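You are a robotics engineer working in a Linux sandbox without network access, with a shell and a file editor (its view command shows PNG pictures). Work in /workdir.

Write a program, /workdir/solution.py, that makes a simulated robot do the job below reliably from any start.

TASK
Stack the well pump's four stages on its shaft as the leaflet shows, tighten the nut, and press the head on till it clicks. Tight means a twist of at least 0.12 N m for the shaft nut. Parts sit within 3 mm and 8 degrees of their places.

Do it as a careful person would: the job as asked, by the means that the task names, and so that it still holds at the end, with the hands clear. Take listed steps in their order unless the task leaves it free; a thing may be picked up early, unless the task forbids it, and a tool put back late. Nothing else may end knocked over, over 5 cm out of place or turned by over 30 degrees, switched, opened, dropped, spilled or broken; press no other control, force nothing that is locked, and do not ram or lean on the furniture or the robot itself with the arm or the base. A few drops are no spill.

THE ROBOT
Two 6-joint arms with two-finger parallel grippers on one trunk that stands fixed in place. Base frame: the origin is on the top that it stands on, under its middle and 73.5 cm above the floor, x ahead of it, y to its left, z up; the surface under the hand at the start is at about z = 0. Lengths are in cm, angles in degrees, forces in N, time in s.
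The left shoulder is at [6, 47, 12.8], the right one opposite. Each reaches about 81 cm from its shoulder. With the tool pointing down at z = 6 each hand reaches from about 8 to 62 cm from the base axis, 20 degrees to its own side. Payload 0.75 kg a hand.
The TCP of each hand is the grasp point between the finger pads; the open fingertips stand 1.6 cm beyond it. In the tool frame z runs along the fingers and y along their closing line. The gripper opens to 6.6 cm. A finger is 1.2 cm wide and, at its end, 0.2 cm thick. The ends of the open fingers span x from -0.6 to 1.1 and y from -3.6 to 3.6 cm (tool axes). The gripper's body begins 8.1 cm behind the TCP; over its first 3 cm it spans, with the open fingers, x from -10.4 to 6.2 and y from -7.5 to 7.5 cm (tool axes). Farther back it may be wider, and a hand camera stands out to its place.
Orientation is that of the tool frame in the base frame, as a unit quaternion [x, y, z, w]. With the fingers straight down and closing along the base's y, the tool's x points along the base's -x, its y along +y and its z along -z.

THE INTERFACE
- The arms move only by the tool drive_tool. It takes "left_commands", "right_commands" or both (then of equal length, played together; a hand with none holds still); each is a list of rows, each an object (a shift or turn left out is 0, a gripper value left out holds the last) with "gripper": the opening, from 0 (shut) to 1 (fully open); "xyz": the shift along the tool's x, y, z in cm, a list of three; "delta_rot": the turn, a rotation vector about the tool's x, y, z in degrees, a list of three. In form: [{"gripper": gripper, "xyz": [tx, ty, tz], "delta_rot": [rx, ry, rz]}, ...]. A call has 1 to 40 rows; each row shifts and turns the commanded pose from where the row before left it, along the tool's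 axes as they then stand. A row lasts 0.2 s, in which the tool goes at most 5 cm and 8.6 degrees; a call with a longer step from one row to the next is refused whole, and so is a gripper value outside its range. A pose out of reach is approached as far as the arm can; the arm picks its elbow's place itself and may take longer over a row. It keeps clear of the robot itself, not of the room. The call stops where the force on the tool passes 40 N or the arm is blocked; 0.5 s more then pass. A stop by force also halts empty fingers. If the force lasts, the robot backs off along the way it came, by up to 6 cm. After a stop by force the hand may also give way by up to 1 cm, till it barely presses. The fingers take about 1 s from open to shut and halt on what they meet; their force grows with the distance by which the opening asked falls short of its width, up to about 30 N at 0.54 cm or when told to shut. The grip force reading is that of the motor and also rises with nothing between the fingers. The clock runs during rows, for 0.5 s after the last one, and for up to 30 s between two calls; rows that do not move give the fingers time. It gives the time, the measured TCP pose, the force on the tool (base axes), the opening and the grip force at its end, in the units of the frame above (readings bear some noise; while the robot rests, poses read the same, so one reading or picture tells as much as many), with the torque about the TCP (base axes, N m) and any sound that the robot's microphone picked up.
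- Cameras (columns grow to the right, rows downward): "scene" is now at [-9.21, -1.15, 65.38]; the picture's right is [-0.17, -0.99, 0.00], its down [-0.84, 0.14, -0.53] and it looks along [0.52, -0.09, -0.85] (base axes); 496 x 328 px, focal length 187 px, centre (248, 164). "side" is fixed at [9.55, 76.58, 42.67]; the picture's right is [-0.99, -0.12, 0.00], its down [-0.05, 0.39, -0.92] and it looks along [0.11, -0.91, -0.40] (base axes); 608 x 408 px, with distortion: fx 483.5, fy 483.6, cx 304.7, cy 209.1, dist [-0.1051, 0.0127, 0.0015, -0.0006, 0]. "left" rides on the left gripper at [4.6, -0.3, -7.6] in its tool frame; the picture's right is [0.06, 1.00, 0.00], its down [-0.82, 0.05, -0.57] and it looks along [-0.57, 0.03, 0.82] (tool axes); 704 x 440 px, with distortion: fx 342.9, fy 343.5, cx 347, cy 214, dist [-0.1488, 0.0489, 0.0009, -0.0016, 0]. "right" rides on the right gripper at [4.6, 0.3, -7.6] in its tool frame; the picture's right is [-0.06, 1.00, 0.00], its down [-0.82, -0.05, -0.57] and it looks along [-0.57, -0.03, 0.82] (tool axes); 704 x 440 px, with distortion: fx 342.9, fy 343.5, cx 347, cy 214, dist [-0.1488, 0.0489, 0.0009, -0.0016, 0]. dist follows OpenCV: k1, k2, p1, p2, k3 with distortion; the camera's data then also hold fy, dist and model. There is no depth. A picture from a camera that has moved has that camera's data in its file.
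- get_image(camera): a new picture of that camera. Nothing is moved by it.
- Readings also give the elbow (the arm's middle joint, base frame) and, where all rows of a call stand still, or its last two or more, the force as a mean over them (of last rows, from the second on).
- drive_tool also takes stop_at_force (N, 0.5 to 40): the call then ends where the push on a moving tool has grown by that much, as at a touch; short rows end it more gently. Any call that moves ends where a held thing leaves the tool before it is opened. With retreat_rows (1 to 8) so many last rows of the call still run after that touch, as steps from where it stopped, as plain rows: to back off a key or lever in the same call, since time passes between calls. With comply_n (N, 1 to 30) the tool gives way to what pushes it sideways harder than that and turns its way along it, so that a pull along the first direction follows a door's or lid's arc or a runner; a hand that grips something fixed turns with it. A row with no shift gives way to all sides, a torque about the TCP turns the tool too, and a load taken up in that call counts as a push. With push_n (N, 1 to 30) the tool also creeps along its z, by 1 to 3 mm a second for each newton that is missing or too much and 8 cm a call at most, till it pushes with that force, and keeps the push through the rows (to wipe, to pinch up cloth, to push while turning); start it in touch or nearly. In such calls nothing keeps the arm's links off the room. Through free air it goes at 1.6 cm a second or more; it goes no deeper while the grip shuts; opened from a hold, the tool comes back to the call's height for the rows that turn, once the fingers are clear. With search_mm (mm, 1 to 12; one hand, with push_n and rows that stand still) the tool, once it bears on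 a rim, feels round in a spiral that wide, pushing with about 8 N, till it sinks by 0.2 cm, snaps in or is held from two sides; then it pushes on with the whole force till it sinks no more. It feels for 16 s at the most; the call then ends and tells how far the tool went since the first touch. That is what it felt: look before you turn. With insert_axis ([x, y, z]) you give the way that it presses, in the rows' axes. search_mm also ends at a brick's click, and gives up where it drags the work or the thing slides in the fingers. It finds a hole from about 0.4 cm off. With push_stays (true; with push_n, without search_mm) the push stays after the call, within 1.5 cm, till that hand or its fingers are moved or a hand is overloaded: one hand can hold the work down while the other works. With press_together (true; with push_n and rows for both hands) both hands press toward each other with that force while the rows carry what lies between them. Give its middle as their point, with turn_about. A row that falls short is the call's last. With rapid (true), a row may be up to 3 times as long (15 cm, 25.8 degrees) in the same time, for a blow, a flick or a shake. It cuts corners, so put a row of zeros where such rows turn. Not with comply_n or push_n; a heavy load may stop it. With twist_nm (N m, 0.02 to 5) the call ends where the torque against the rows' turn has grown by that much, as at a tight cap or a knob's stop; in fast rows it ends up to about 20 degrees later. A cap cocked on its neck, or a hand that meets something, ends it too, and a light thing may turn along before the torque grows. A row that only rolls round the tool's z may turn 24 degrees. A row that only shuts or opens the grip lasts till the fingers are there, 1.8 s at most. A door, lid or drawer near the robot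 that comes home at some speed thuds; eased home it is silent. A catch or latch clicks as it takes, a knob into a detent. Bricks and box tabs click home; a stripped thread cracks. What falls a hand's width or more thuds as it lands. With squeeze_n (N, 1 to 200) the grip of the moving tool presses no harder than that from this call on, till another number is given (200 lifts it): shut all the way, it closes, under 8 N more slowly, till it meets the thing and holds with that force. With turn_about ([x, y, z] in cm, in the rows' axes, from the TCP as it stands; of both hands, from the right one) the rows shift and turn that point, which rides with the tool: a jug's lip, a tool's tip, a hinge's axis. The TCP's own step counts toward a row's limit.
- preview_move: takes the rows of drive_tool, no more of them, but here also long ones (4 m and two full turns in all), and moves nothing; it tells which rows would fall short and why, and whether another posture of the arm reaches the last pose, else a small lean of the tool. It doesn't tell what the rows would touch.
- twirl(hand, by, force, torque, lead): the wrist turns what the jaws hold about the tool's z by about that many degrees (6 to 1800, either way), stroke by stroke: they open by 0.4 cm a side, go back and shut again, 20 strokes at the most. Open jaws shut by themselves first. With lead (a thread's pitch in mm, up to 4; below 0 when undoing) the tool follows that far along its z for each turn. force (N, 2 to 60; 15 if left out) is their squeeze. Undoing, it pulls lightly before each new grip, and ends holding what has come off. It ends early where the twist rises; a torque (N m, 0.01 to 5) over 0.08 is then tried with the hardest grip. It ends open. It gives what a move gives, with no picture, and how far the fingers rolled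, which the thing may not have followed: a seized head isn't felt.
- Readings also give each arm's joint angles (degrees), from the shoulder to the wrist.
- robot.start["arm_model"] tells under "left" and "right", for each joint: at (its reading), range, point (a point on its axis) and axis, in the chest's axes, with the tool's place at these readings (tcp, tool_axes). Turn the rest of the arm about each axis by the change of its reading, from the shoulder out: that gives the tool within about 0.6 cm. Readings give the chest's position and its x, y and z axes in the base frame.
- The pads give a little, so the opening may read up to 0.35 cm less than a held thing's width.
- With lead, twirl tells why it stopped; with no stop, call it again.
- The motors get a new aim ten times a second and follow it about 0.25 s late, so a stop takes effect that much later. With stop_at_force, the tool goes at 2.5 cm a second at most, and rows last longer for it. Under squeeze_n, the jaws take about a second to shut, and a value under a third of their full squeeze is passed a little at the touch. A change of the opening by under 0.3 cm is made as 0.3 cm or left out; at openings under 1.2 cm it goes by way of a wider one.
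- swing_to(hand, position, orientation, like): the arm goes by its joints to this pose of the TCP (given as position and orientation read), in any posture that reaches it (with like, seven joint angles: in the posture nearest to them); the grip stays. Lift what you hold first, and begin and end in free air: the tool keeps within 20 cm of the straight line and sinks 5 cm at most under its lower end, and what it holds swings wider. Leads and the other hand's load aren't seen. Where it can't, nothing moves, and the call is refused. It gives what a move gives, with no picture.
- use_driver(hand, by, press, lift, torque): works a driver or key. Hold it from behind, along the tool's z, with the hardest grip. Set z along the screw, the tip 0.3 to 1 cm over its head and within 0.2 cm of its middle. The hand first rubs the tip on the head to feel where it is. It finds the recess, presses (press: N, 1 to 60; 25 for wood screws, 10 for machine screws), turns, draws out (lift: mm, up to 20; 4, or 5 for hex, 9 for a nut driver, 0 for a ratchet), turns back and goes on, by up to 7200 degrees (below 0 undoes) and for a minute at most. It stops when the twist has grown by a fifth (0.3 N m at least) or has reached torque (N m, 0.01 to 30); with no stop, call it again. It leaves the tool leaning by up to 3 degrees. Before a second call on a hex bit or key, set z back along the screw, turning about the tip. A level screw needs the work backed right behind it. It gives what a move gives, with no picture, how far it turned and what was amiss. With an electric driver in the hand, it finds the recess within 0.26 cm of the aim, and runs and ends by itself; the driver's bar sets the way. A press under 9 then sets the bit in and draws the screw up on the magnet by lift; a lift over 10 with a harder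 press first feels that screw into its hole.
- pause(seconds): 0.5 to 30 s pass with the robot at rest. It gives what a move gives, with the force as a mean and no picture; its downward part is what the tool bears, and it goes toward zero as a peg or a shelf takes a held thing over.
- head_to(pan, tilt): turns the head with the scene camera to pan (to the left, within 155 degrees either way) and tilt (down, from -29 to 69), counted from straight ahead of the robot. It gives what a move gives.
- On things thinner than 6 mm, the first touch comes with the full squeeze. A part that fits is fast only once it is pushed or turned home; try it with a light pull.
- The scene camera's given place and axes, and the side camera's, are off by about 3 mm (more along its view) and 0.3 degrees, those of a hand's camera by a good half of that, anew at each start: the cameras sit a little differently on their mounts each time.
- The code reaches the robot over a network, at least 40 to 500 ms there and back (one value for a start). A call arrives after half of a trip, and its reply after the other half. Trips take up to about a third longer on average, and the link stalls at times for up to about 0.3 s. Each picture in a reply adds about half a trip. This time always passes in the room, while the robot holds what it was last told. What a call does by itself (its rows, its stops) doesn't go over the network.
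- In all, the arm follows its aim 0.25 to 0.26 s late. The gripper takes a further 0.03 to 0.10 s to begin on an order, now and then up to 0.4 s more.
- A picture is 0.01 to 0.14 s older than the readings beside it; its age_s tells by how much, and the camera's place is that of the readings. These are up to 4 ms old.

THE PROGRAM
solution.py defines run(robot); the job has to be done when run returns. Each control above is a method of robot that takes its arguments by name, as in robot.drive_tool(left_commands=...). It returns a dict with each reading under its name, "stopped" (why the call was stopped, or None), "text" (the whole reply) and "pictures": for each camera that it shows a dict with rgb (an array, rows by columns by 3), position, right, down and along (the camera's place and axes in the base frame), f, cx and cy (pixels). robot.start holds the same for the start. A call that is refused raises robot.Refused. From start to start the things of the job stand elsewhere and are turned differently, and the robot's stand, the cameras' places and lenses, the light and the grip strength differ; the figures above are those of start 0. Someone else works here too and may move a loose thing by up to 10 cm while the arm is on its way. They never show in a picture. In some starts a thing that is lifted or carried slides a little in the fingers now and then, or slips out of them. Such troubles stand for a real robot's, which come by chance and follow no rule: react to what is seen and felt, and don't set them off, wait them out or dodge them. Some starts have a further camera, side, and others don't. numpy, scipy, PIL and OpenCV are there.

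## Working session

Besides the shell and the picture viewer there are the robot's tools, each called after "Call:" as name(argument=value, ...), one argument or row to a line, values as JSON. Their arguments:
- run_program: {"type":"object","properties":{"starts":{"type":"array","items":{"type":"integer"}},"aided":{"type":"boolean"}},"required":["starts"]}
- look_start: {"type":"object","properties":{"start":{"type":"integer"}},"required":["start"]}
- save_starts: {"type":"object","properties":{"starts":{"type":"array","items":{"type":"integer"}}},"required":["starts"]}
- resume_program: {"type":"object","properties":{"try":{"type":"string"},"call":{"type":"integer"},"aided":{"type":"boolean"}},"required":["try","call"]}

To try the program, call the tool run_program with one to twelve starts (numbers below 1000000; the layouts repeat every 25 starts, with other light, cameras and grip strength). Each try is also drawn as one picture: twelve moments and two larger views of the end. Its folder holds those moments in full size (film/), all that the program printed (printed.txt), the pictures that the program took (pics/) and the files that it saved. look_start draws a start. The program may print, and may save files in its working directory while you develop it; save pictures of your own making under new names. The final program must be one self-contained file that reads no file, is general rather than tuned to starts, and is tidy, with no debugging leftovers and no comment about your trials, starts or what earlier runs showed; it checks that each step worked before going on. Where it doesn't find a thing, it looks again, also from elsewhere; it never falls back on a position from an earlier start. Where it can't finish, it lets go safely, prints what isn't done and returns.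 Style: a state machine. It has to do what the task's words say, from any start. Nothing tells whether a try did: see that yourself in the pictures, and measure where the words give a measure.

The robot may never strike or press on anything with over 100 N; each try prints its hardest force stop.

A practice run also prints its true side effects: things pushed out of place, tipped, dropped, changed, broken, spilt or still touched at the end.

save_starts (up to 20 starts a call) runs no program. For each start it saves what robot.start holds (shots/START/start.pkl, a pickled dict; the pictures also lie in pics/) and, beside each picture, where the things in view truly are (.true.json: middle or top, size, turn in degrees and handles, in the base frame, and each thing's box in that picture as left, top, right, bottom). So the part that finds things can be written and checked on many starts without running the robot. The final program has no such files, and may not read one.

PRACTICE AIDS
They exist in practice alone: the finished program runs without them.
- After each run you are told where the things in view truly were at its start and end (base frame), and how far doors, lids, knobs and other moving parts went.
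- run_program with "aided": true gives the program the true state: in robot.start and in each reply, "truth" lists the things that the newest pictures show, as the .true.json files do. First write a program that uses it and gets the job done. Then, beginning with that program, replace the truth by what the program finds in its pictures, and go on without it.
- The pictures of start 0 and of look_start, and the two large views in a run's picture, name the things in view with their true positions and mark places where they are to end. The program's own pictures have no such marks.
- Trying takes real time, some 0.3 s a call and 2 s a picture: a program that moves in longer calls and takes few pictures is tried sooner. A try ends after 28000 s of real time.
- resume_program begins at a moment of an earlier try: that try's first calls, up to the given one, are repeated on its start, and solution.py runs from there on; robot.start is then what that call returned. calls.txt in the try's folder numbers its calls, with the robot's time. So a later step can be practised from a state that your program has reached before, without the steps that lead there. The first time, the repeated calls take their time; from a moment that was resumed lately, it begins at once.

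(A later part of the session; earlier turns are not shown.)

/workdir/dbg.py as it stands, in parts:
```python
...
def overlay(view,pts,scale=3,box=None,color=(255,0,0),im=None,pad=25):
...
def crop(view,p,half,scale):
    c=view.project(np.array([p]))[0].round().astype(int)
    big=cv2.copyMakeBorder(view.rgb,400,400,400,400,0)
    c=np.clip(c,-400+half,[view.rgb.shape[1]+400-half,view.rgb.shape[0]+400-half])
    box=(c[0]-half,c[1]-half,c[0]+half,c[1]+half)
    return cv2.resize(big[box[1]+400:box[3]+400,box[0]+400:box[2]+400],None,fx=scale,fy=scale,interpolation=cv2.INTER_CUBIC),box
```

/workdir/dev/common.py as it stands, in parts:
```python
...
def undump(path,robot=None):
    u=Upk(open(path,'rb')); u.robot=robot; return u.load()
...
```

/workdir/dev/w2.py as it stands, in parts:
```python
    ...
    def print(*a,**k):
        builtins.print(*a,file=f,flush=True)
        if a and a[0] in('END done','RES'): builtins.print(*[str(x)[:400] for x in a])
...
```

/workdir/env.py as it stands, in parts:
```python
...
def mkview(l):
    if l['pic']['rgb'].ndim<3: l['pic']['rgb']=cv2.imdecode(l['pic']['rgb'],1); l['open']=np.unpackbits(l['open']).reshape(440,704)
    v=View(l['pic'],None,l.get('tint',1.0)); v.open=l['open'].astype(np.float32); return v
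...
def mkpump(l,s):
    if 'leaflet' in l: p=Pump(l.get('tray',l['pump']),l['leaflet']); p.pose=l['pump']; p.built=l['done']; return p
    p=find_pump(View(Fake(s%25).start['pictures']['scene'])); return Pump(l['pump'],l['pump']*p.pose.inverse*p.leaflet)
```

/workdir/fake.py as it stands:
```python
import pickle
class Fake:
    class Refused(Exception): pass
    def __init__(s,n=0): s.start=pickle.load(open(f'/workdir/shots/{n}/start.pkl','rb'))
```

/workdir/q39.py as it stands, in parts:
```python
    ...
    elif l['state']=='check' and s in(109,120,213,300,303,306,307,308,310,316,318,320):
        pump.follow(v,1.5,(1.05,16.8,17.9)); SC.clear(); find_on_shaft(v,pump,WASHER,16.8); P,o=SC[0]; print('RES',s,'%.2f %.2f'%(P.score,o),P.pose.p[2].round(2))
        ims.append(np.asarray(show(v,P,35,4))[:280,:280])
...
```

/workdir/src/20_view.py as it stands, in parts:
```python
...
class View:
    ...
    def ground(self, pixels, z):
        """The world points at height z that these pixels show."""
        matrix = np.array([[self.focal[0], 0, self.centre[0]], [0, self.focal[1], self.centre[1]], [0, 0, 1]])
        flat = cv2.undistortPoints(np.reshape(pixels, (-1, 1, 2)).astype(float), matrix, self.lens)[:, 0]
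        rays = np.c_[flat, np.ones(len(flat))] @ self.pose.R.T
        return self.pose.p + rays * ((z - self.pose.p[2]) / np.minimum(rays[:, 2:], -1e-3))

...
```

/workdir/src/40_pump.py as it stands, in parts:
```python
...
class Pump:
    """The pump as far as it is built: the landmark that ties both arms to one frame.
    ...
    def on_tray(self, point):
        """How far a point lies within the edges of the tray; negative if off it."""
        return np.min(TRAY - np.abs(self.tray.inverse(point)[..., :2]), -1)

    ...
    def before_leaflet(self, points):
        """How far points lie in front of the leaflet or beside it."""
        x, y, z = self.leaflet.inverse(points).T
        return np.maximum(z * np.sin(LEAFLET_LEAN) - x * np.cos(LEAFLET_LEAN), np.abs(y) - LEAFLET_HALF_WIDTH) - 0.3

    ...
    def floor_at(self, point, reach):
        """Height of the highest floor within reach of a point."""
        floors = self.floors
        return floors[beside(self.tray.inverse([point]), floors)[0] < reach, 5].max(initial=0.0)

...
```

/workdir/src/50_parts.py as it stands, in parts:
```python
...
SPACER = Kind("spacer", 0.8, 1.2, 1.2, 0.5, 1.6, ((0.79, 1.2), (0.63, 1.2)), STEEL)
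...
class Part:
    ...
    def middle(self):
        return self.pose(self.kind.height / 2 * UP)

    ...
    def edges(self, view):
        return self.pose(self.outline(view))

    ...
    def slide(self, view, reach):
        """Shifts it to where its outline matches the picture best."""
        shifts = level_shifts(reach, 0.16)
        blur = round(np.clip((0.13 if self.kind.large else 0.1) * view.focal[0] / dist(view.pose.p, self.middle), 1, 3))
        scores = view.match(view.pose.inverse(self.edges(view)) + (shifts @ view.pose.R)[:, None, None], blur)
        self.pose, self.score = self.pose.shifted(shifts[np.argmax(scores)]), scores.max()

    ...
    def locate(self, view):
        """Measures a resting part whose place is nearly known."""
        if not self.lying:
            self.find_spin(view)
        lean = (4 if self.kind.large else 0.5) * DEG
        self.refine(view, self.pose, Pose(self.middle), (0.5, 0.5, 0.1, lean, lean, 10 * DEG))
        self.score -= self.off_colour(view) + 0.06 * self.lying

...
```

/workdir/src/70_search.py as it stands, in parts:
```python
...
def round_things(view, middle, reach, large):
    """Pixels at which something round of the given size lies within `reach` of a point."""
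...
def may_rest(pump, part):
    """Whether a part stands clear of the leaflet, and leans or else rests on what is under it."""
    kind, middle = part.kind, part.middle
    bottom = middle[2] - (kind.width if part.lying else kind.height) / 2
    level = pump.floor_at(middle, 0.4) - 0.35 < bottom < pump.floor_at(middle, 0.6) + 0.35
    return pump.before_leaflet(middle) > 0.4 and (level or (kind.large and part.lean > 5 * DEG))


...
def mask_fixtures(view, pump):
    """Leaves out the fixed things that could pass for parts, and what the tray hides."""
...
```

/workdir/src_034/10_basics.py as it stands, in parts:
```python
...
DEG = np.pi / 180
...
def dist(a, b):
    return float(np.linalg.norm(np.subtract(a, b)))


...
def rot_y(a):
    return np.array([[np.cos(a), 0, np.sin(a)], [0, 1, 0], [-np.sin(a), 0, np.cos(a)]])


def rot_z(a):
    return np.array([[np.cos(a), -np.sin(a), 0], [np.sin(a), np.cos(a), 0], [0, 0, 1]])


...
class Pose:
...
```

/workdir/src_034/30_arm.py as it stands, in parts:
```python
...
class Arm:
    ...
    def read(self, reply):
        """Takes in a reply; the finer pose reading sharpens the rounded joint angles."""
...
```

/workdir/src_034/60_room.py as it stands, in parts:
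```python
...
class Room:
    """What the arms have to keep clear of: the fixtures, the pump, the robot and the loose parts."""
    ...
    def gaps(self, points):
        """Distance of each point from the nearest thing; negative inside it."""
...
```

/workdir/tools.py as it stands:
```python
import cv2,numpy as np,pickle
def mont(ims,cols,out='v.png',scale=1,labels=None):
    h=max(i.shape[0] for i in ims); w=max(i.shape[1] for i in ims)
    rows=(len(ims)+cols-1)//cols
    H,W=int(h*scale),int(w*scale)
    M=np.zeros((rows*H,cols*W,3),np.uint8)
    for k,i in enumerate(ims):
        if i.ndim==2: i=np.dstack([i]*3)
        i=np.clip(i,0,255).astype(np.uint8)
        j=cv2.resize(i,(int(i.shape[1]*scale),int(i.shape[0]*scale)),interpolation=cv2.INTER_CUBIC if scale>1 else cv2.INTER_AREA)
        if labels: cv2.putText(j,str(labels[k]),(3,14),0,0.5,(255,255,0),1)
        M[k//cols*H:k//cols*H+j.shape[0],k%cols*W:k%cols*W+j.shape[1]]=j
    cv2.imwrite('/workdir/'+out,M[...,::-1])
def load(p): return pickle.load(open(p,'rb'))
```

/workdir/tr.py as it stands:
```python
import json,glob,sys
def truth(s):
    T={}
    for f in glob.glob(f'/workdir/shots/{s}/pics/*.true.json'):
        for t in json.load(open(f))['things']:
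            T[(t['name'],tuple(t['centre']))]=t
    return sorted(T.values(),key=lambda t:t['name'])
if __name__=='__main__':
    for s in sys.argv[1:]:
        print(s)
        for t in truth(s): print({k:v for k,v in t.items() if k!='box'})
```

```bash
cd /workdir; cat src/80_job.py
```

```text
# ---------------------------------------------------------------- the job

# Looks at the pump that calibrate an arm: turn from the arm's bearing, tilt of the tool, its height,
# and how far the line of sight lies below and beside the fingers (degrees and cm).
CALIBRATION_LOOKS = [(0, 15, 25, 18, 0), (45, 10, 24, 12, 8), (-45, 10, 24, 12, -8),
                     (-30, 35, 23, 15, 10), (30, 35, 23, 15, -10), (0, 0, 23, 22, 0)]
PATIENCE = 9                        # setbacks with one part before the job is given up
NUT_FREE, NUT_LIGHT = 2.5, 1.22     # openings that clear the nut and that hold it lightly
NUT_TWIST = 0.25                    # N m to which the nut is tightened
STROKE = 240 * DEG
# Where a part is tried on the shaft, in turn: shift from the axis and, for a keyed part, twist.
TRIALS = [(np.zeros(3), 0.0)] + [(rot_z(k * 144 * DEG) @ vec(0.14, 0, 0), twist * DEG)
                                 for k, twist in enumerate((4, -4, 8, -8, 0))]
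# Pushes on the head, in N: away from the arm's shoulder, across and down.
PUSHES = [(0, 0, 8), (0, 0, 14), (0, 0, 19), (0, 0, 23), (0, 0, 27), (4, 0, 27), (-4, 0, 27), (0, 3, 27), (0, -3, 27)]


class Job:
    """The state machine: each state is a method that returns the next one."""

    def __init__(self, robot):
        self.robot = robot
        self.arms = [Arm(robot, "right"), Arm(robot, "left")]
        self.pump = None
        self.loose = []             # parts known to lie about
        self.dismissed = []         # places where something passed for a part
        self.sought = KINDS         # what a survey has to find
        self.search_from = None
        self.done = 0               # number of parts that are in place
        self.setbacks = 0           # with the present part
        self.part = self.grasp = None
        self.failed_grasps = []     # tool poses at which the present part was not got hold of
        self.gripping = False
        self.taken_at = None        # the tool's pose where the part was picked up
        self.axis = None            # where the working arm sees the shaft
        self.snug = False           # the nut has run down to its seat
        self.eased = False          # the nut has been pulled tight once and eased off again
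        self.fastened = False       # the present part has been tightened or has clicked

    # -- helpers

    @property
    def kind(self):
        return STACK[self.done][0]

    @property
    def seat(self):
        return STACK[self.done][1]

    @property
    def arm(self):
        return self.grasp.arm

    @property
    def held(self):
        return self.arm.tool * self.grasp.held

    @property
    def holding(self):
        return self.gripping and self.kind.width - 0.55 < self.arm.opening < self.kind.width + 0.35

    def at_shaft(self, point):
        return dist(point[:2], self.pump.pose.p[:2]) < 1.5

    def needed(self, kind):
        return sum(other is kind for other, _ in STACK[self.done:])

    def known(self, kind):
        return [part for part in self.loose if part.kind is kind and not doubtful(self.pump, part)]

    def forget(self, part):
        self.loose = [other for other in self.loose if other is not part]

    def room(self, without=None):
        return Room(self.pump, self.arms, [part for part in self.loose if part is not without])

    def plan(self, part, arms, near=None):
        return plan_grasp(self.room(part), self.pump, arms, part, self.seat, near, self.failed_grasps)

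    def note_parts(self, view, middle, reach):
        """Adds what a picture shows near a point to the known parts."""
        found = find_parts(view, self.pump, Room(self.pump, self.arms, []), middle, reach)
        self.loose = distinct(self.loose + [part for part in found if not self.is_dismissed(part)])

    def is_dismissed(self, part):
        return plausibility(part) < 0.6 and any(dist(part.middle, spot) < 2 for spot in self.dismissed)

    def examine(self, view, part):
        """Replaces a part by what a close picture shows at its place, and returns that."""
        middle = part.middle
        self.forget(part)
        found = find_parts(view, self.pump, Room(self.pump, self.arms, []), middle, 8, part)
        for other in found:
            other.examined = dist(other.middle, middle) < 1.5 + other.kind.radius and other.score > CONVINCING
        self.loose = distinct(self.loose + [other for other in found if other.examined or not self.is_dismissed(other)])
        there = [other for other in self.loose if not doubtful(self.pump, other) and dist(other.middle, middle) < 2.5]
        if not there:
            self.dismissed.append(middle)
            self.loose = [other for other in self.loose if other.examined or not self.is_dismissed(other)]
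        return there

    def go(self, arm, goal, jaws=None):
        """Takes an arm to a tool pose by a clear way."""
        load = self.grasp.held(self.kind.cloud()) if self.gripping and arm is self.arm else None
        path = self.room().route(arm, arm.through([goal])[0], max(arm.opening, jaws or 0), load)
        arm.follow(path, 1.0 if load is None else 0.7, jaws, still=2)
        arm.trim()

    def arm_for(self, point):
        return self.arms[int(point[1] > self.pump.tray.p[1] / 2)]

    @staticmethod
    def parking(arm):
        out = np.sign(arm.shoulder[1]) * 10 * DEG
        return Pose(arm.shoulder * vec(1, 1, 0) + rot_z(out) @ vec(24, 0, 25), hand_axes(out, 0))

    def make_way_for(self, arm):
        for other in self.arms:
            if other is not arm and dist(other.tool.p, self.parking(other).p) > 5:
                self.go(other, self.parking(other))

    def look_at(self, arm, target, turn, tilt, height, below, beside=0):
        """A picture of a point from the nearest viewpoint to the given one that the arm can take."""
        for lean in [*range(tilt, 56, 5), *range(tilt - 5, -36, -5)]:
            axes = hand_axes(arm.bearing(target) + turn * DEG, lean * DEG)
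            ray = axes @ vec(-np.sin(below * DEG), np.tan(beside * DEG), np.cos(below * DEG))
            mount = axes @ arm.camera_mount().p
            goal = Pose(target + ray * (height + mount[2] - target[2]) / ray[2] - mount, axes)
            if posture_cost(self.room(), arm, [goal], JAW) < np.inf:
                self.make_way_for(arm)
                self.go(arm, goal, JAW)
                return arm.look()
        return None

    def tool_for(self, foot, spin=0.0):
        """The tool pose that holds the part on the shaft's axis with its foot at a height."""
        held = self.grasp.held
        R = self.pump.pose.R @ rot_z(self.grasp.spin + spin) @ rot(-self.kind.slant * DEG * held.R[1])
        return Pose(self.axis + foot * UP, R) * held.inverse

    def force_on_shaft(self, outward, across, down):
        """What to ask for to get a force: a hand that bears down gives way inward, the more so if it slants."""
        axes = rot_z(self.arm.bearing(self.axis))
        slant = self.arm.tool.axis @ axes[:, 0]
        return axes @ vec(outward + down * np.interp(slant, (0.27, 0.5), (0.15, 0.36)), across, -down)

    def find_pump_again(self):
        """Takes a good look at the pump, which may have been shifted or turned."""
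        free = [arm for arm in self.arms if not (self.gripping and arm is self.arm)]
        arm = min(free, key=lambda arm: dist(arm.tool.p, self.pump.pose.p))
        for look in CALIBRATION_LOOKS:
            view = self.look_at(arm, self.pump.at(4), *look)
            if view and self.pump.follow(view, 11):
                return
        raise Trouble("the pump was not found again")

    def lift_off_shaft(self):
        self.arm.glide(self.arm.tool.shifted(max(HOVER - self.held.p[2], 0) * UP), pace=0.25)

    def let_go(self):
        arm = self.arm
        arm.follow([arm.joints], still=0)
        arm.set_jaws(self.grasp.opening, still=1)
        self.gripping = False
        if arm.solve(stood_back(arm.tool)) is None:
            arm.follow([arm.raised(arm.joints, arm.tool.p[2] + LOOK_BACK)], 0.5, still=2)
        else:
            arm.glide(stood_back(arm.tool), pace=0.5, still=2)
        arm.trim()

    def setback(self, why, then):
        print(f"Step {self.done + 1}, {self.kind.name}: {why}")
        self.setbacks += 1
        return then if self.setbacks <= PATIENCE else self.give_up

    def advance(self, state):
        """Runs one state and returns the next."""
        try:
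            return state()
        except (Trouble, self.robot.Refused) as trouble:
            if state in (self.finish, self.give_up):
                print(f"The arms could not be parked: {trouble}")
                return None
            return self.setback(trouble, self.recover)

    # -- states: finding the way about

    def clear_view(self):
        for arm in self.arms:
            arm.rest()
            arm.follow([arm.raised(arm.joints, 25)] + arm.through([self.parking(arm)]))
        return self.seek_pump

    def seek_pump(self):
        for pan, tilt in ((0, 55), (-12, 50), (12, 60)):
            self.robot.head_to(pan=pan + 3 * (self.setbacks % 3), tilt=tilt - self.setbacks)
            self.pump = find_pump(View(self.robot.get_image(camera="scene")["pictures"]["scene"]))
            if self.pump:
                return self.calibrate
        raise Trouble("the pump was not found")

    def calibrate(self):
        for arm in self.arms:
            arm.sightings, tints = [], []
            for look in 2 * CALIBRATION_LOOKS:
                if len(arm.sightings) == len(CALIBRATION_LOOKS):
                    break
                view = self.look_at(arm, self.pump.at(4), *look)
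                if view and not arm.finger_fit:
                    arm.find_fingers(view)
                if view and arm.finger_fit and self.pump.sight(arm, view, 7 * DEG / (1 + 0.8 * len(tints))):
                    tints.append(self.pump.plate_tint(view))
            if len(arm.sightings) < 4:
                raise Trouble(f"the {arm.side} arm could not be calibrated")
            arm.tint = np.median(tints, 0)
        self.search_from = self.pump.pose(vec(8, 14, 0))
        return self.survey

    def survey(self):
        """Looks over the table, outward from one place, till enough of the parts sought are known."""
        self.grasp, pump = None, self.pump
        spots = np.mgrid[NEAR_EDGE + 4:58:4, -68:69:4, 2.5:3].reshape(3, -1).T
        spots = spots[Room(pump, self.arms, []).gaps(spots) > 0.5]
        far_side = [self.arm_for(spot) is not self.arm_for(self.search_from) for spot in spots]
        order = np.linalg.norm(spots - self.search_from, axis=1) + 60 * np.array(far_side) + 150 * (pump.on_tray(spots) < -3)
        spots, turn = spots[np.argsort(order)], (0, 30, -30)[self.setbacks % 3]
        while len(spots) and any(len(self.known(kind)) < self.needed(kind) for kind in self.sought):
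            first, unseen = spots[0], np.arange(len(spots)) > 0
            view = self.look_at(self.arm_for(first), first, turn, -10, 23, 20)
            if view:
                rings = view.project(spots[:, None] + arc(3.2, 0, 10)[:, 0])
                unseen &= ((view.shows(rings).mean(1) < 0.85) | (np.linalg.norm(spots - view.pose.p, axis=1) > 38)
                           | (np.linalg.norm(spots - first, axis=1) > 21))
                self.note_parts(view, first, 24)
            spots = spots[unseen]
            for part in [part for part in self.loose if doubtful(pump, part) and part.kind in self.sought]:
                view = part in self.loose and self.look_at(self.arm_for(part.middle), part.middle, turn, 0, 12, 15)
                if view:
                    self.examine(view, part)
        if not self.known(self.kind):
            self.loose, self.dismissed, self.sought = [], [], KINDS      # it may have been taken for something else
            return self.setback("it was not found", self.survey)
        return self.choose

    # -- states: fetching a part

    def choose(self):
        self.sought = [self.kind]
        if not self.known(self.kind):
            return self.survey
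        plans = []
        for part in self.known(self.kind):
            cost, grasp = self.plan(part, self.arms)
            plans.append((cost + 10 * max(0.55 - part.score, 0), grasp, part))
        _, self.grasp, self.part = min(plans, key=lambda plan: plan[0])
        self.search_from = self.part.middle
        if self.grasp is None:
            self.loose = [part for part in self.loose if part.kind is not self.kind
                          and dist(part.middle, self.search_from) > 8]
            return self.setback("it cannot be reached", self.survey)
        self.make_way_for(self.arm)
        return self.inspect

    def inspect(self):
        """Looks at the part from just behind the grasp, till the grasp needs no more change."""
        for _ in range(3):
            tool = self.grasp.tool_on(self.part)
            self.go(self.arm, stood_back(tool), JAW)
            there = [part for part in self.examine(self.arm.look(), self.part) if part.kind is self.kind]
            if not there:
                self.failed_grasps.append(tool)
                return self.setback("it is not where it was", self.survey)
            self.part = there[0]
            _, grasp = self.plan(self.part, [self.arm], self.arm.tool)
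            if grasp is None:
                return self.setback("this arm cannot take it", self.choose)
            self.grasp = grasp
            change = stood_back(grasp.tool_on(self.part)).offset_from(self.arm.tool)
            if np.linalg.norm(change[:3]) < 2 and np.linalg.norm(change[3:]) < 16 * DEG:
                break
        return self.pick

    def pick(self):
        arm, kind, grasp = self.arm, self.kind, self.grasp
        tool = grasp.tool_on(self.part)
        self.forget(self.part)
        self.failed_grasps.append(tool)
        near = stood_back(tool, min(kind.height - kind.grip + 0.8, 2.2))
        arm.glide(near, jaws=grasp.opening, still=2)
        arm.trim()
        arm.settle(near, PAD, 0.12, 0.25, tries=3)
        arm.glide(tool, pace=0.2)
        if arm.tool(PAD)[2] - tool(PAD)[2] > 0.55:
            raise Trouble("the fingers met something beside it")
        arm.trim()
        arm.settle(tool, PAD, 0.18, 0.18, tries=2)
        if flat_on_floor(self.pump, self.part):
            arm.push(arm.joints, PAD, -2 * UP)
        arm.set_jaws(0, still=1)
        self.gripping = True
        if not self.holding:
            if self.part.score < 0.45:
                self.dismissed.append(self.part.middle)
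            raise Trouble("the fingers missed it")
        self.failed_grasps.pop()
        grasp.held = arm.tool.inverse * (self.part.pose * kind.upended if grasp.upended else self.part.pose)
        grasp.held.p[1] = 0
        if self.at_shaft(self.held.p):
            self.lift_off_shaft()
        else:
            self.taken_at = arm.tool
            arm.glide(arm.tool.shifted(3 * UP))
        arm.trim()
        return self.carry

    def carry(self):
        self.axis = self.pump.pose.p
        self.make_way_for(self.arm)
        self.go(self.arm, self.tool_for(HOVER))
        return self.line_up

    # -- states: fitting a part

    def line_up(self):
        """Measures the part in the fingers and the shaft's tip in one picture."""
        arm = self.arm
        view = arm.look()
        self.part.pose = self.held
        self.part.locate_held(view, arm.tool)
        if not self.holding or self.part.score < 0.35:
            raise Trouble("it is not in the fingers as it was")
        self.grasp.held = arm.tool.inverse * self.part.pose
        self.axis = self.pump.find_tip(view, self.part)
        return self.hang_washer if self.kind is WASHER else self.lower

    def lower(self):
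        """Sets the part on the shaft; where it stalls, lifts it a little and tries again close by."""
        arm, centre, height = self.arm, self.axis, SHAFT_TOP + 0.5
        for shift, twist in TRIALS:
            self.axis, twist = centre + shift, twist * self.kind.keyed
            arm.glide(self.tool_for(height + 0.5, twist))
            arm.trim()
            arm.settle(self.tool_for(height, twist), self.grasp.held.p, 0.06, 0.25, 8 if height > SHAFT_TOP else 2)
            if self.descend(twist):
                return self.press if self.kind is HEAD else self.release
            height = self.held.p[2] + 0.35
        raise Trouble("it does not go down the shaft")

    def descend(self, twist):
        """Feels the part down the shaft in short steps; False if it stalls on the way."""
        kind, wiggled_at = self.kind, np.inf
        landing = LANDING.get(kind, self.seat)
        while True:
            start = self.held.p[2]
            goal = max(start - (1.0 if start > HEX_TOP - 0.8 else 2.0), landing - 1.0)
            while goal < start - 0.3 and self.arm.solve(self.tool_for(goal, twist)) is None:
                goal += 0.2
            self.arm.glide(self.tool_for(goal, twist), pace=0.25)
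            height = self.held.p[2]
            if height < landing - 0.65:
                raise Trouble("nothing is there to bear it")
            if goal + 0.35 < height < landing + (0.3 if kind in LANDING or wiggled_at < landing + 1 else 0.15):
                return True
            if start - height < 0.25:
                if kind in (SPACER, BUSH) and height < HEX_TOP - 0.3:
                    return True             # only the fingers cock it; let go, it slides home
                if height > wiggled_at - 0.3:
                    return False
                wiggled_at = height
                self.wiggle(twist)

    def wiggle(self, twist):
        """Bears down lightly on a widening spiral, twisting a keyed part to and fro."""
        height = self.held.p[2] - 0.6
        self.arm.glide(*[self.tool_for(height, twist + self.kind.keyed * a * np.sin(a) * 0.8 * DEG)
                         .shifted(0.03 * a * vec(np.cos(a), np.sin(a), 0)) for a in np.linspace(0, 4 * np.pi, 17)],
                       pace=0.12)

    def hang_washer(self):
        """Lands the washer aslant on the tip, draws it across till its hole catches, and works it down."""
        arm, side = self.arm, unit(self.tool_for(SHAFT_TOP).R[:, 1] * vec(1, 1, 0))

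        def tool(rise, along, across):
            return self.tool_for(SHAFT_TOP + rise).shifted(along * np.cross(side, UP) + across * side)
        spiral = [tool(0.7 * k - 1.1, 0.25 * k * np.cos(4 * np.pi * k), -0.35 * k * np.sin(4 * np.pi * k))
                  for k in np.linspace(1, 0, 17)[1:]]
        for across in (0, 0.15, -0.15):
            arm.glide(tool(1.0, -0.7, across))
            arm.trim()
            arm.settle(tool(0.45, -0.7, across), self.grasp.held.p, 0.08, 0.15, tries=3)
            arm.glide(tool(-0.2, -0.7, across), tool(-0.4, 0.2, across), *spiral, pace=0.06)
            if self.held.p[2] < SHAFT_TOP - 0.35:
                return self.release
        raise Trouble("it does not go over the tip")

    def press(self):
        """Pushes the head down harder and harder till it clicks."""
        arm, start = self.arm, self.arm.joints
        arm.heard = ""
        with suppress(Stopped):
            for push in PUSHES:
                if not arm.clicked:
                    arm.push(start, self.grasp.held(HEAD.grip * UP), self.force_on_shaft(*push))
        self.fastened = arm.clicked
        return self.release

    def release(self):
        self.search_from = self.pump.pose.p
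        self.let_go()
        return self.check

    def check(self):
        """Looks, if need be from several sides, whether the part sits where it should."""
        kind, seat, seen = self.kind, self.seat, None
        for turn in (None, 25, -25):
            view = self.arm.look() if turn is None else self.look_at(self.arm, self.pump.at(seat / 2), turn, 15, 26, 15)
            if view is None:
                continue
            self.pump.follow(view, 1.5 if turn is None else 11, (kind.radius + 0.15, seat, seat + kind.height + 0.9))
            part = find_on_shaft(view, self.pump, kind, seat)
            if part is None:
                continue
            self.part = seen = part
            if kind is NUT and not self.fastened and part.pose.p[2] < LANDING[NUT] + 0.25:
                return self.torque_up if self.snug else self.tighten
            if part.pose.p[2] < seat + 0.25 and part.lean < (4 if kind.large else 8) * DEG:
                if self.fastened or kind not in LANDING:
                    return self.next_part
        if self.fastened and (kind is HEAD or seen is None or seen.pose.p[2] < seat + 0.5):
            return self.next_part
        if seen is None:
            return self.setback("it is not on the shaft", self.survey)
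        return self.setback("it is not home", self.retake)

    def spanner(self, point, height):
        """An arm, and its poses above and on the nut, with a point of the tool on the shaft's axis.

        The fingers stand as upright as the arm's reach allows, on two flats, and rolled well back.
        """
        def tool(arm, heading, tilt, z):
            R = turn_onto(-UP, hand_axes(arm.bearing(self.axis), tilt * DEG)[:, 2]) @ hand_axes(heading, 0)
            return Pose(self.axis + z * UP - R @ point, R)
        for tilt in range(0, 15, 2):
            options = []
            for arm in self.arms:
                for heading in heading_of(self.part.pose.R[:, 0]) + DEG * np.arange(0, 360, 60):
                    poses = tool(arm, heading, tilt + 8 * bool(tilt), SHAFT_TOP + 2.2), tool(arm, heading, tilt, height)
                    above, on = [arm.solve(pose, spare=0.6) for pose in poses]
                    if above is not None and on is not None:
                        options.append((abs(on[5] + STROKE / 2) + (arm is not self.arm), arm, *poses))
            if options:
                return min(options, key=lambda option: option[0])[1:]
        raise Trouble("the nut cannot be reached from above")

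    def straddle_nut(self, point, height):
        """Sets the open fingers on both sides of the nut; returns the tool's pose there."""
        self.axis = self.pump.pose.p
        arm, above, tool = self.spanner(point, height)
        self.grasp = replace(self.grasp, arm=arm)
        self.make_way_for(arm)
        self.go(arm, above, NUT_FREE + 1)
        arm.glide(tool, pace=0.2, jaws=NUT_FREE + 0.5)
        arm.trim()
        arm.settle(tool, point, 0.08, 0.15, tries=4)
        return tool

    def tighten(self):
        """Runs the nut down in light strokes till it seats."""
        point = PAD * UP
        tool = self.straddle_nut(point, self.part.pose.p[2] + 0.5)
        for _ in range(13):
            self.snug = not self.arm.roll(STROKE, 1.0, NUT_LIGHT, twist=0.1)
            if self.snug:
                return self.release
            self.arm.roll(-STROKE, 1.0, NUT_FREE)
            tool = tool.shifted(-min(0.08, tool(point)[2] - self.seat - 0.4) * UP)
            self.arm.settle(tool, point, 0.15, 0.25, tries=2)
        raise Trouble("it does not seat")

    def torque_up(self):
        """Takes the nut with the full grip, holds the pump down by it and turns it till it is tight.

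        The first pull drags the stack round, so the nut is eased off to unwind it and pulled once more.
        """
        self.straddle_nut(PAD, self.seat + 0.45)
        arm, down = self.arm, self.force_on_shaft(0, 0, 10)
        arm.set_jaws(0, still=1)
        arm.push(arm.joints, PAD, down)
        self.snug = not arm.roll(STROKE / 2, 0.3, 0, twist=NUT_TWIST - 0.01 * self.setbacks)
        self.fastened = self.snug and self.eased
        if self.snug and not self.eased:
            arm.push(arm.joints, PAD, down)
            arm.roll(-22 * DEG, 0.05, 0)
            self.eased = True
        self.let_go()
        return self.check if self.snug else self.setback("it is not tight yet", self.check)

    def next_part(self):
        if self.kind is HEAD:
            return self.finish
        self.pump.built = self.done = self.done + 1
        self.setbacks, self.fastened, self.grasp, self.failed_grasps = 0, False, None, []
        if self.kind is HEAD:
            self.find_pump_again()          # tightening the nut may have turned it
        return self.choose

    def finish(self):
        print("The pump is assembled.")
        self.make_way_for(None)

    # -- states: putting things right

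    def recover(self):
        """Goes on according to where the part in work is now."""
        if self.search_from is None:
            return self.clear_view
        if self.grasp is None:
            return self.survey
        arm = self.arm
        arm.follow([arm.joints], still=2)
        at_shaft = self.at_shaft(arm.tool(PAD))
        if self.holding:
            if at_shaft:
                self.lift_off_shaft()
                self.find_pump_again()
            return self.carry if self.setbacks % 3 else self.put_back
        self.search_from = arm.tool(PAD)
        self.forget(self.part)
        self.let_go()
        return self.check if at_shaft or self.at_shaft(self.part.pose.p) else self.survey

    def retake(self):
        """Prepares to lift a part that has stuck on the shaft and to fit it afresh."""
        self.fastened = self.snug = False
        if self.kind is NUT and self.part.pose.p[2] < LANDING[NUT] + 0.25:
            return self.tighten
        _, grasp = self.plan(self.part, self.arms, self.arm.tool)
        if grasp is None:
            raise Trouble("it cannot be taken off again")
        self.grasp = grasp
        self.make_way_for(self.arm)
        self.go(self.arm, stood_back(grasp.tool_on(self.part)), JAW)
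        return self.pick

    def put_back(self):
        """Sets the part down where it was taken, to take it afresh."""
        self.make_way_for(self.arm)
        self.go(self.arm, self.taken_at.shifted(3 * UP))
        self.arm.glide(self.taken_at, pace=0.2)
        self.let_go()
        self.search_from = self.taken_at(PAD)
        return self.survey

    def give_up(self):
        print("Not done: " + ", ".join(kind.name for kind, _ in STACK[self.done:]) + ".")
        if self.grasp and self.holding:
            if self.at_shaft(self.held.p):
                self.lift_off_shaft()
            self.put_back()
        elif self.grasp:
            self.let_go()
        if self.pump:
            self.make_way_for(None)


def run(robot):
    job = Job(robot)
    state = job.clear_view
    while state:
        state = job.advance(state)
```

```bash
cd /workdir; cat q43.py q45.py env.py ed.py; cat src/40_pump.py | sed -n 1,110p; OMP_NUM_THREADS=1 python3 q44.py | grep RES
```

```text
exec(open('/workdir/env.py').read())
import re
COL={r[5:17]:ref for r,ref,_ in pickle.load(open('col.pkl','rb')) if ref}
G={}
for lay in range(25):
    T=[t for t in truth(lay) if t['name']=='steel spacer' and t['centre'][0]>52]
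    if T: G[lay]=T; print('RES',lay,[(t['centre'],t['yaw'],t['tilt']) for t in T])
POS=[];NEG=[]
for f in sorted(glob.glob('runs/0[23][0249]_start*/log.pkl')):
    r=f[5:].split('/')[0]; s=int(re.search(r'start(\d+)',r).group(1))
    if s%25 not in G or r[:3] not in('024','029','030','032','034'): continue
    L=undump(f)
    for t in G[s%25]:
        c=np.array(t['centre'])-vec(35.2,Y0[s%25],0)
        for i,l in enumerate(L):
            if l['state'] not in('survey','inspect'): continue
            if r in COL: p=COL[r][l['side']][1]; l['tint']=p/p.mean()
            tray=l.get('tray',l['pump']); p=tray(c)
            l2=dict(l,pic=dict(l['pic'])); v=mkview(l2)
            if v.shows(v.project(p+arc(1.2,0,8)[:,0])).all() and dist(v.pose.p,p)<40 and v.pose.inverse(p)[2]>5: POS.append((r,s,l,p,t['tilt']>45))
            if l['state']=='inspect' and dist(l['part'].middle,p)<2 and L[min(i+1,len(L)-1)]['state']=='line_up': break
    if r in('034_start401','034_start409'): NEG+=[(r,s,l) for l in L if l['done']==10 and l['state'] in('survey','inspect')]
dump((POS,NEG),'groove.pkl'); print('RES',len(POS),len(NEG),collections.Counter((r,ly) for r,s,l,p,ly in POS))
exec(open('/workdir/env.py').read())
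POS,NEG=undump('groove.pkl'); ims=[]
for r,s,l,p,ly in POS:
    ly=ly and s%25!=16; v=mkview(l); d=dist(v.pose.p,p)
    if d>20.5: continue
    R=rot_y(np.pi/2) if ly else np.eye(3)
    P=Part(SPACER,Pose(p-0.6*R[:,2],R)); P.slide(v,0.7); P.locate(v)
    half=int(1.5*343/d); im=cv2.resize(show(v,P,half,5),(220,220),interpolation=cv2.INTER_AREA)
    cv2.putText(im,'%s %d %.2f'%(r[-3:],l['n'],P.score),(3,14),0,0.45,(255,255,0),1); ims.append(im)
ims+=[0*ims[0]]*(-len(ims)%8)
cv2.imwrite('v.png',np.vstack([np.hstack(ims[i:i+8]) for i in range(0,len(ims),8)])[...,::-1])
import sys,glob
exec(''.join(open(f).read() for f in sorted(glob.glob('/workdir/src/*.py'))))
exec(open('/workdir/dev/common.py').read())
from fake import Fake
from tools import *; from dbg import *
def mkview(l):
    if l['pic']['rgb'].ndim<3: l['pic']['rgb']=cv2.imdecode(l['pic']['rgb'],1); l['open']=np.unpackbits(l['open']).reshape(440,704)
    v=View(l['pic'],None,l.get('tint',1.0)); v.open=l['open'].astype(np.float32); return v
def show(v,P,half=None,scale=3,extra=None):
    half=half or int(400/scale/1.0/ 1)
    im,box=crop(v,P.middle,half,scale)
    overlay(v,P.edges(v)[:,0],scale,box,im=im)
    if extra is not None: overlay(v,extra,scale,box,color=(0,255,0),im=im)
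    return im
from tr import truth
import collections
Y0={s:y for y,ss in {-15:(14,22),-10:(0,1,2,3,5,7,9,17,20,21,23,24),-5:(16,),0:(4,8,10,11,12,13,15,18),5:(6,19)}.items() for s in ss}
def all_truth(LL,s):
    T={}
    for t in [t for l in LL for t in l['truth'] or []]:
        if t['name'] in KINDS_T or t['name']=='discharge head': T[t['name'],tuple(np.round(t['centre']))]=t
    P=true_parts(T.values()); off=LL[-1].get('tray',LL[-1]['pump'])*Pose(-vec(35.2,Y0[s%25],0))
    for p in P: p.pose=off*p.pose
    return P
R0=Fake(0); arms=[Arm(R0,'right'),Arm(R0,'left')]
def mkpump(l,s):
    if 'leaflet' in l: p=Pump(l.get('tray',l['pump']),l['leaflet']); p.pose=l['pump']; p.built=l['done']; return p
    p=find_pump(View(Fake(s%25).start['pictures']['scene'])); return Pump(l['pump'],l['pump']*p.pose.inverse*p.leaflet)
def sub(f,*pairs):
    f='/workdir/'+f; s=open(f).read()
    for a,b in zip(pairs[::2],pairs[1::2]):
        assert a in s,(f,a)
        s=s.replace(a,b)
    open(f,'w').write(s)
def between(f,a,b,new):
    f='/workdir/'+f; s=open(f).read(); i=s.index(a); j=s.index(b,i) if b else len(s)
    open(f,'w').write(s[:i]+new+s[j:])
# ---------------------------------------------------------------- the pump

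TRAY, TRAY_TOP = vec(16.35, 43.85), 1.2         # half sizes
PLATE, PLATE_FOOT, PLATE_TOP = vec(5.5, 7.0), 1.37, 2.3
BOLT, BOLT_TOP = vec(4.3, 5.8), 2.74
BARREL, BASE_SHOULDER = 3.0, 5.2                # radius of the stack and where it begins
HEX_TOP, SHAFT_TOP = 16.4, 18.2
CORNERS = np.array([[1, 1], [-1, 1], [-1, -1], [1, -1]])
LEAFLET_HALF_WIDTH, LEAFLET_LENGTH, LEAFLET_LEAN = 21.3, 30.2, 30 * DEG
# Blocks in the tray's frame: x, y, half length, half width, rounding, height.
TRAY_FLOORS = ([(0, 0, *TRAY, 0, TRAY_TOP), (-3, 31.5, 1.3, 0.4, 0, 2.0)]
               + [(x, y, 0, 0, 1.2, 1.8) for x in (-10, -0.8) for y in (14, 23.2)])
TRAY_UPRIGHTS = [(0, y, 4.5, 0, 0.5, 4.8) for y in (-43.1, 43.1)] + [(8.8, y, 0, 0, 0.5, 1.9) for y in (12, 17, 22, 27)]


def beside(points, blocks):
    """Level distance of each point from each block; negative within it."""
    beyond = np.abs(points[:, None, :2] - blocks[:, :2]) - blocks[:, 2:4]
    return np.hypot(*np.maximum(beyond, 0).T).T + np.minimum(beyond.max(2), 0) - blocks[:, 4]


def plate_outline(eye, count):
    """Contour of the pump's plate: of each side the lower edge if the eye faces it, else the upper."""
    sides = []
    for a, b in zip(CORNERS, np.roll(CORNERS, -1, 0)):
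        out = (a + b) / 2
        z = PLATE_FOOT if out @ eye[:2] > np.abs(out) @ PLATE else PLATE_TOP
        a, b = np.r_[a * PLATE, z], np.r_[b * PLATE, z]
        sides.append(line(0.96 * a + 0.04 * b, 0.04 * a + 0.96 * b, count))
    return np.concatenate(sides)


class Pump:
    """The pump as far as it is built: the landmark that ties both arms to one frame.

    It is light and stands loose, at first in the middle of its tray, with the leaflet behind.
    """

    def __init__(self, pose, leaflet):
        self.pose = self.tray = pose
        self.leaflet = leaflet              # the middle of the leaflet's foot
        self.built = 0                      # number of parts that are in place

    def at(self, z):
        return self.pose.p + z * UP

    @property
    def shoulder(self):
        """Height of the barrel's rim."""
        return max([BASE_SHOULDER] + [seat + kind.wall for kind, seat in STACK[:self.built] if kind.radius == BARREL])

    def on_tray(self, point):
        """How far a point lies within the edges of the tray; negative if off it."""
        return np.min(TRAY - np.abs(self.tray.inverse(point)[..., :2]), -1)

    def behind_tray(self, points, eye):
        """Which points the tray hides from `eye`."""
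        below = TRAY_TOP - points[..., 2:]
        return (below[..., 0] > 0.3) & (self.on_tray(points + (eye - points) * below / (eye[2] - points[..., 2:])) > 0)

    def before_leaflet(self, points):
        """How far points lie in front of the leaflet or beside it."""
        x, y, z = self.leaflet.inverse(points).T
        return np.maximum(z * np.sin(LEAFLET_LEAN) - x * np.cos(LEAFLET_LEAN), np.abs(y) - LEAFLET_HALF_WIDTH) - 0.3

    @property
    def floors(self):
        """The blocks that parts may rest on."""
        return np.array(TRAY_FLOORS + [(*self.tray.inverse(self.pose.p)[:2], *PLATE, 0, PLATE_TOP)])

    @property
    def uprights(self):
        """The other blocks: pegs, handles, bolts, barrel and shaft."""
        own = [(np.r_[BOLT * corner, 0], 0.5, BOLT_TOP) for corner in CORNERS]
        own += [(np.zeros(3), BARREL, self.shoulder + 0.4), (np.zeros(3), 0.58, SHAFT_TOP)]
        return np.array(TRAY_UPRIGHTS + [self.post(self.pose(p), radius, height) for p, radius, height in own])

    def post(self, point, radius, height):
        return *self.tray.inverse(point)[:2], 0, 0, radius, height

    def floor_at(self, point, reach):
        """Height of the highest floor within reach of a point."""
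        floors = self.floors
        return floors[beside(self.tray.inverse([point]), floors)[0] < reach, 5].max(initial=0.0)

    def plate_edges(self, eye):
        edges = np.concatenate([plate_outline(eye, 20)]
                               + [arc(0.36, BOLT_TOP, 8, heading_of(-eye), 4.4, BOLT * c) for c in CORNERS])
        return unhidden(edges, eye, [(BARREL + 0.3, 0, self.shoulder + 1.8), (0.9, 0, SHAFT_TOP + 0.3)])

    def rim_edges(self, eye):
        return unhidden(arc(BARREL, self.shoulder, 32, heading_of(-eye), 3.8), eye, [(0.9, 0, SHAFT_TOP + 0.3)])

    @staticmethod
    def tip_edges(eye):
        return np.r_[arc(0.32, SHAFT_TOP, 14, heading_of(-eye), 2.4),
                     flanks(0.385, SHAFT_TOP - 1.2, SHAFT_TOP - 0.15, eye, 12)]

    def round_edges(self, eye):
        """The edges that stay as they are when the pump turns: barrel, uppermost parts and shaft."""
        parts = STACK[:self.built][-3:]
        top = max([self.shoulder + 0.5] + [seat + kind.height for kind, seat in parts])
        solids = [(kind.radius - 0.05, seat, seat + kind.wall - 0.1) for kind, seat in parts]
        rings = [arc(radius, seat + z, int(10 + 8 * radius))
                 for kind, seat in parts for radius, z in kind.rings if 0.6 < radius < BARREL - 0.1]
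        edges = np.concatenate([self.rim_edges(eye), flanks(BARREL, PLATE_TOP + 1, self.shoulder, eye, 16)] + rings)
        edges = unhidden(edges, eye, solids + [(0.6, 0, HEX_TOP), (0.45, 0, SHAFT_TOP)])
        if top < HEX_TOP - 1:
            across = 0.577 * np.cos(wrap(heading_of(eye) + np.pi / 2, 60 * DEG))
            edges = np.r_[edges, flanks(across, top + 0.3, HEX_TOP - 0.3, eye, 16)]
RES lying False close True 11 missed 0 pcts [0.45 0.55 0.6  0.65] false near 0 err 0.20
RES     ('034_start401', 199, 'inspect') 17 0.38 [] [53.2 -0.3  0.6]
RES lying False close False 74 missed 11 pcts [0.42 0.47 0.52 0.56] false near 8 err 0.08
RES lying True close True 31 missed 7 pcts [0.46 0.52 0.55 0.61] false near 6 err 0.19
RES     ('024_start103', 280, 'inspect') 16 0.00 [] [54.3 13.3  0.8]
RES     ('024_start103', 353, 'inspect') 15 0.00 [] [54.3 13.3  0.8]
RES     ('024_start109', 346, 'inspect') 15 0.63 ['spaL(52.3,-7.0,1.9)0.34'] [53.9 -5.7  0.8]
RES     ('024_start114', 374, 'inspect') 14 0.00 ['spa(52.0,3.6,0.7)0.38'] [53.1  3.5  0.8]
RES     ('030_start314', 353, 'inspect') 15 0.00 ['spa(52.8,3.2,0.4)0.48'] [53.5  3.2  0.8]
RES     ('030_start323', 124, 'inspect') 19 0.54 ['spaL(52.0,-16.4,2.1)0.36'] [ 53.5 -14.8   0.8]
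RES     ('034_start409', 40, 'survey') 19 0.00 [] [53.7 -5.3  0.8]
RES     ('034_start409', 198, 'inspect') 18 0.40 [] [53.7 -5.3  0.8]
RES     ('034_start409', 348, 'inspect') 14 0.00 ['spaL(52.6,-5.0,0.8)0.41'] [53.7 -5.3  0.8]
RES     ('034_start414', 339, 'inspect') 15 0.00 ['spa(52.4,3.0,0.7)0.35'] [53.4  3.   0.8]
RES lying True close False 122 missed 19 pcts [0.39 0.47 0.51 0.54] false near 9 err 0.12
RES neg close True edge True 0 Counter() []
RES neg close True edge False 0 Counter() []
RES     []
RES neg close False edge True 0 Counter() []
RES neg close False edge False 0 Counter() []
RES     []
```

```bash
cd /workdir; cat > q46.py <<'E'
exec(open('/workdir/env.py').read())
Pump.follow=_follow
POS,NEG=undump('groove.pkl'); ims=[]
want={('103',280),('114',374),('314',353),('409',40),('409',198),('409',348),('414',339),('401',199)}
_id=identify
for r,s,l,p,ly in POS:
    if (r[-3:],l['n']) not in want: continue
    v=mkview(l); d=dist(v.pose.p,p)
    if d>20.5: continue
    pump=mkpump(l,s); mask_fixtures(v,pump)
    px=round_things(v,p,5,False)
    R=rot_y(np.pi/2) if ly else np.eye(3)
    best=None
    for a in range(0,180,15) if ly else [0]:
        Ra=rot_z(a*DEG)@R; P=Part(SPACER,Pose(p-0.6*Ra[:,2],Ra)); P.slide(v,0.9); s0=P.score; P.locate(v)
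        if best is None or P.score>best[0].score: best=P,a,s0
    P=best[0]
    print('RES',r,l['n'],'cands',[v.ground(q,0.8)[0].round(1).tolist() for q in px],'true',p.round(1),'best',best[1],'%.2f %.2f'%(best[2],P.score),P.middle.round(2),'rest',may_rest(pump,P),'ontray %.2f'%pump.on_tray(P.middle),'floor',pump.floor_at(P.middle,.4),pump.floor_at(P.middle,.6),'leaf %.2f'%pump.before_leaflet(P.middle), 'gap %.2f'%Room(pump,arms,[]).gaps(P.middle[None])[0])
    half=int(2.2*343/d); sc=4
    im,box=crop(v,P.middle,half,sc); raw=im.copy()
    overlay(v,P.edges(v)[:,0],sc,box,im=im)
    for q in px: overlay(v,v.ground(q,0.8),sc,box,color=(0,255,0),im=im)
    ims.append(cv2.resize(im,(380,380),interpolation=cv2.INTER_AREA)); cv2.putText(ims[-1],'%s %d %.2f'%(r[-3:],l['n'],P.score),(3,14),0,0.5,(255,255,0),1)
ims+=[0*ims[0]]*(-len(ims)%4)
cv2.imwrite('v.png',np.vstack([np.hstack(ims[i:i+4]) for i in range(0,len(ims),4)])[...,::-1])
E
OMP_NUM_THREADS=1 python3 q46.py 2>&1 | grep -E "RES|Error|line"
```

```text
RES 024_start103 280 cands [[53.6, 13.3, 0.8]] true [54.3 13.3  0.8] best 0 0.30 0.53 [54.09 13.2   0.95] rest True ontray -1.99 floor 0.0 0.0 leaf 2.69 gap 0.95
RES 024_start114 374 cands [[52.5, 3.6, 0.8]] true [53.1  3.5  0.8] best 0 0.35 0.53 [53.28  3.54  0.71] rest True ontray -2.05 floor 0.0 0.0 leaf 1.62 gap 0.71
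RES 030_start314 353 cands [[52.8, 3.3, 0.8]] true [53.5  3.2  0.8] best 15 0.28 0.51 [53.39  3.21  0.88] rest True ontray -1.72 floor 0.0 0.0 leaf 1.70 gap 0.88
RES 034_start401 199 cands [[53.9, -0.4, 0.8], [58.0, -1.5, 0.8], [59.5, 0.2, 0.8]] true [53.2 -0.3  0.6] best 0 0.47 0.37 [53.51 -0.3   0.58] rest True ontray -1.40 floor 0.0 0.0 leaf 1.93 gap 0.58
RES 034_start409 40 cands [[54.1, -5.5, 0.8], [57.0, 1.0, 0.8], [58.8, -8.4, 0.8]] true [53.7 -5.3  0.8] best 0 0.45 0.53 [53.57 -5.31  0.83] rest True ontray -1.91 floor 0.0 0.0 leaf 1.34 gap 0.83
RES 034_start409 198 cands [[52.9, -5.2, 0.8], [57.2, -1.9, 0.8]] true [53.7 -5.3  0.8] best 90 0.28 0.40 [52.67 -4.97  0.79] rest True ontray -1.01 floor 0.0 0.0 leaf 2.10 gap 0.79
RES 034_start409 348 cands [[52.8, -5.1, 0.8], [56.4, -9.8, 0.8]] true [53.7 -5.3  0.8] best 0 0.37 0.45 [53.38 -5.26  0.9 ] rest True ontray -1.73 floor 0.0 0.0 leaf 1.53 gap 0.90
RES 034_start414 339 cands [[52.7, 3.0, 0.8]] true [53.4  3.   0.8] best 0 0.33 0.48 [53.43  2.94  0.78] rest True ontray -1.86 floor 0.0 0.0 leaf 1.68 gap 0.78
```

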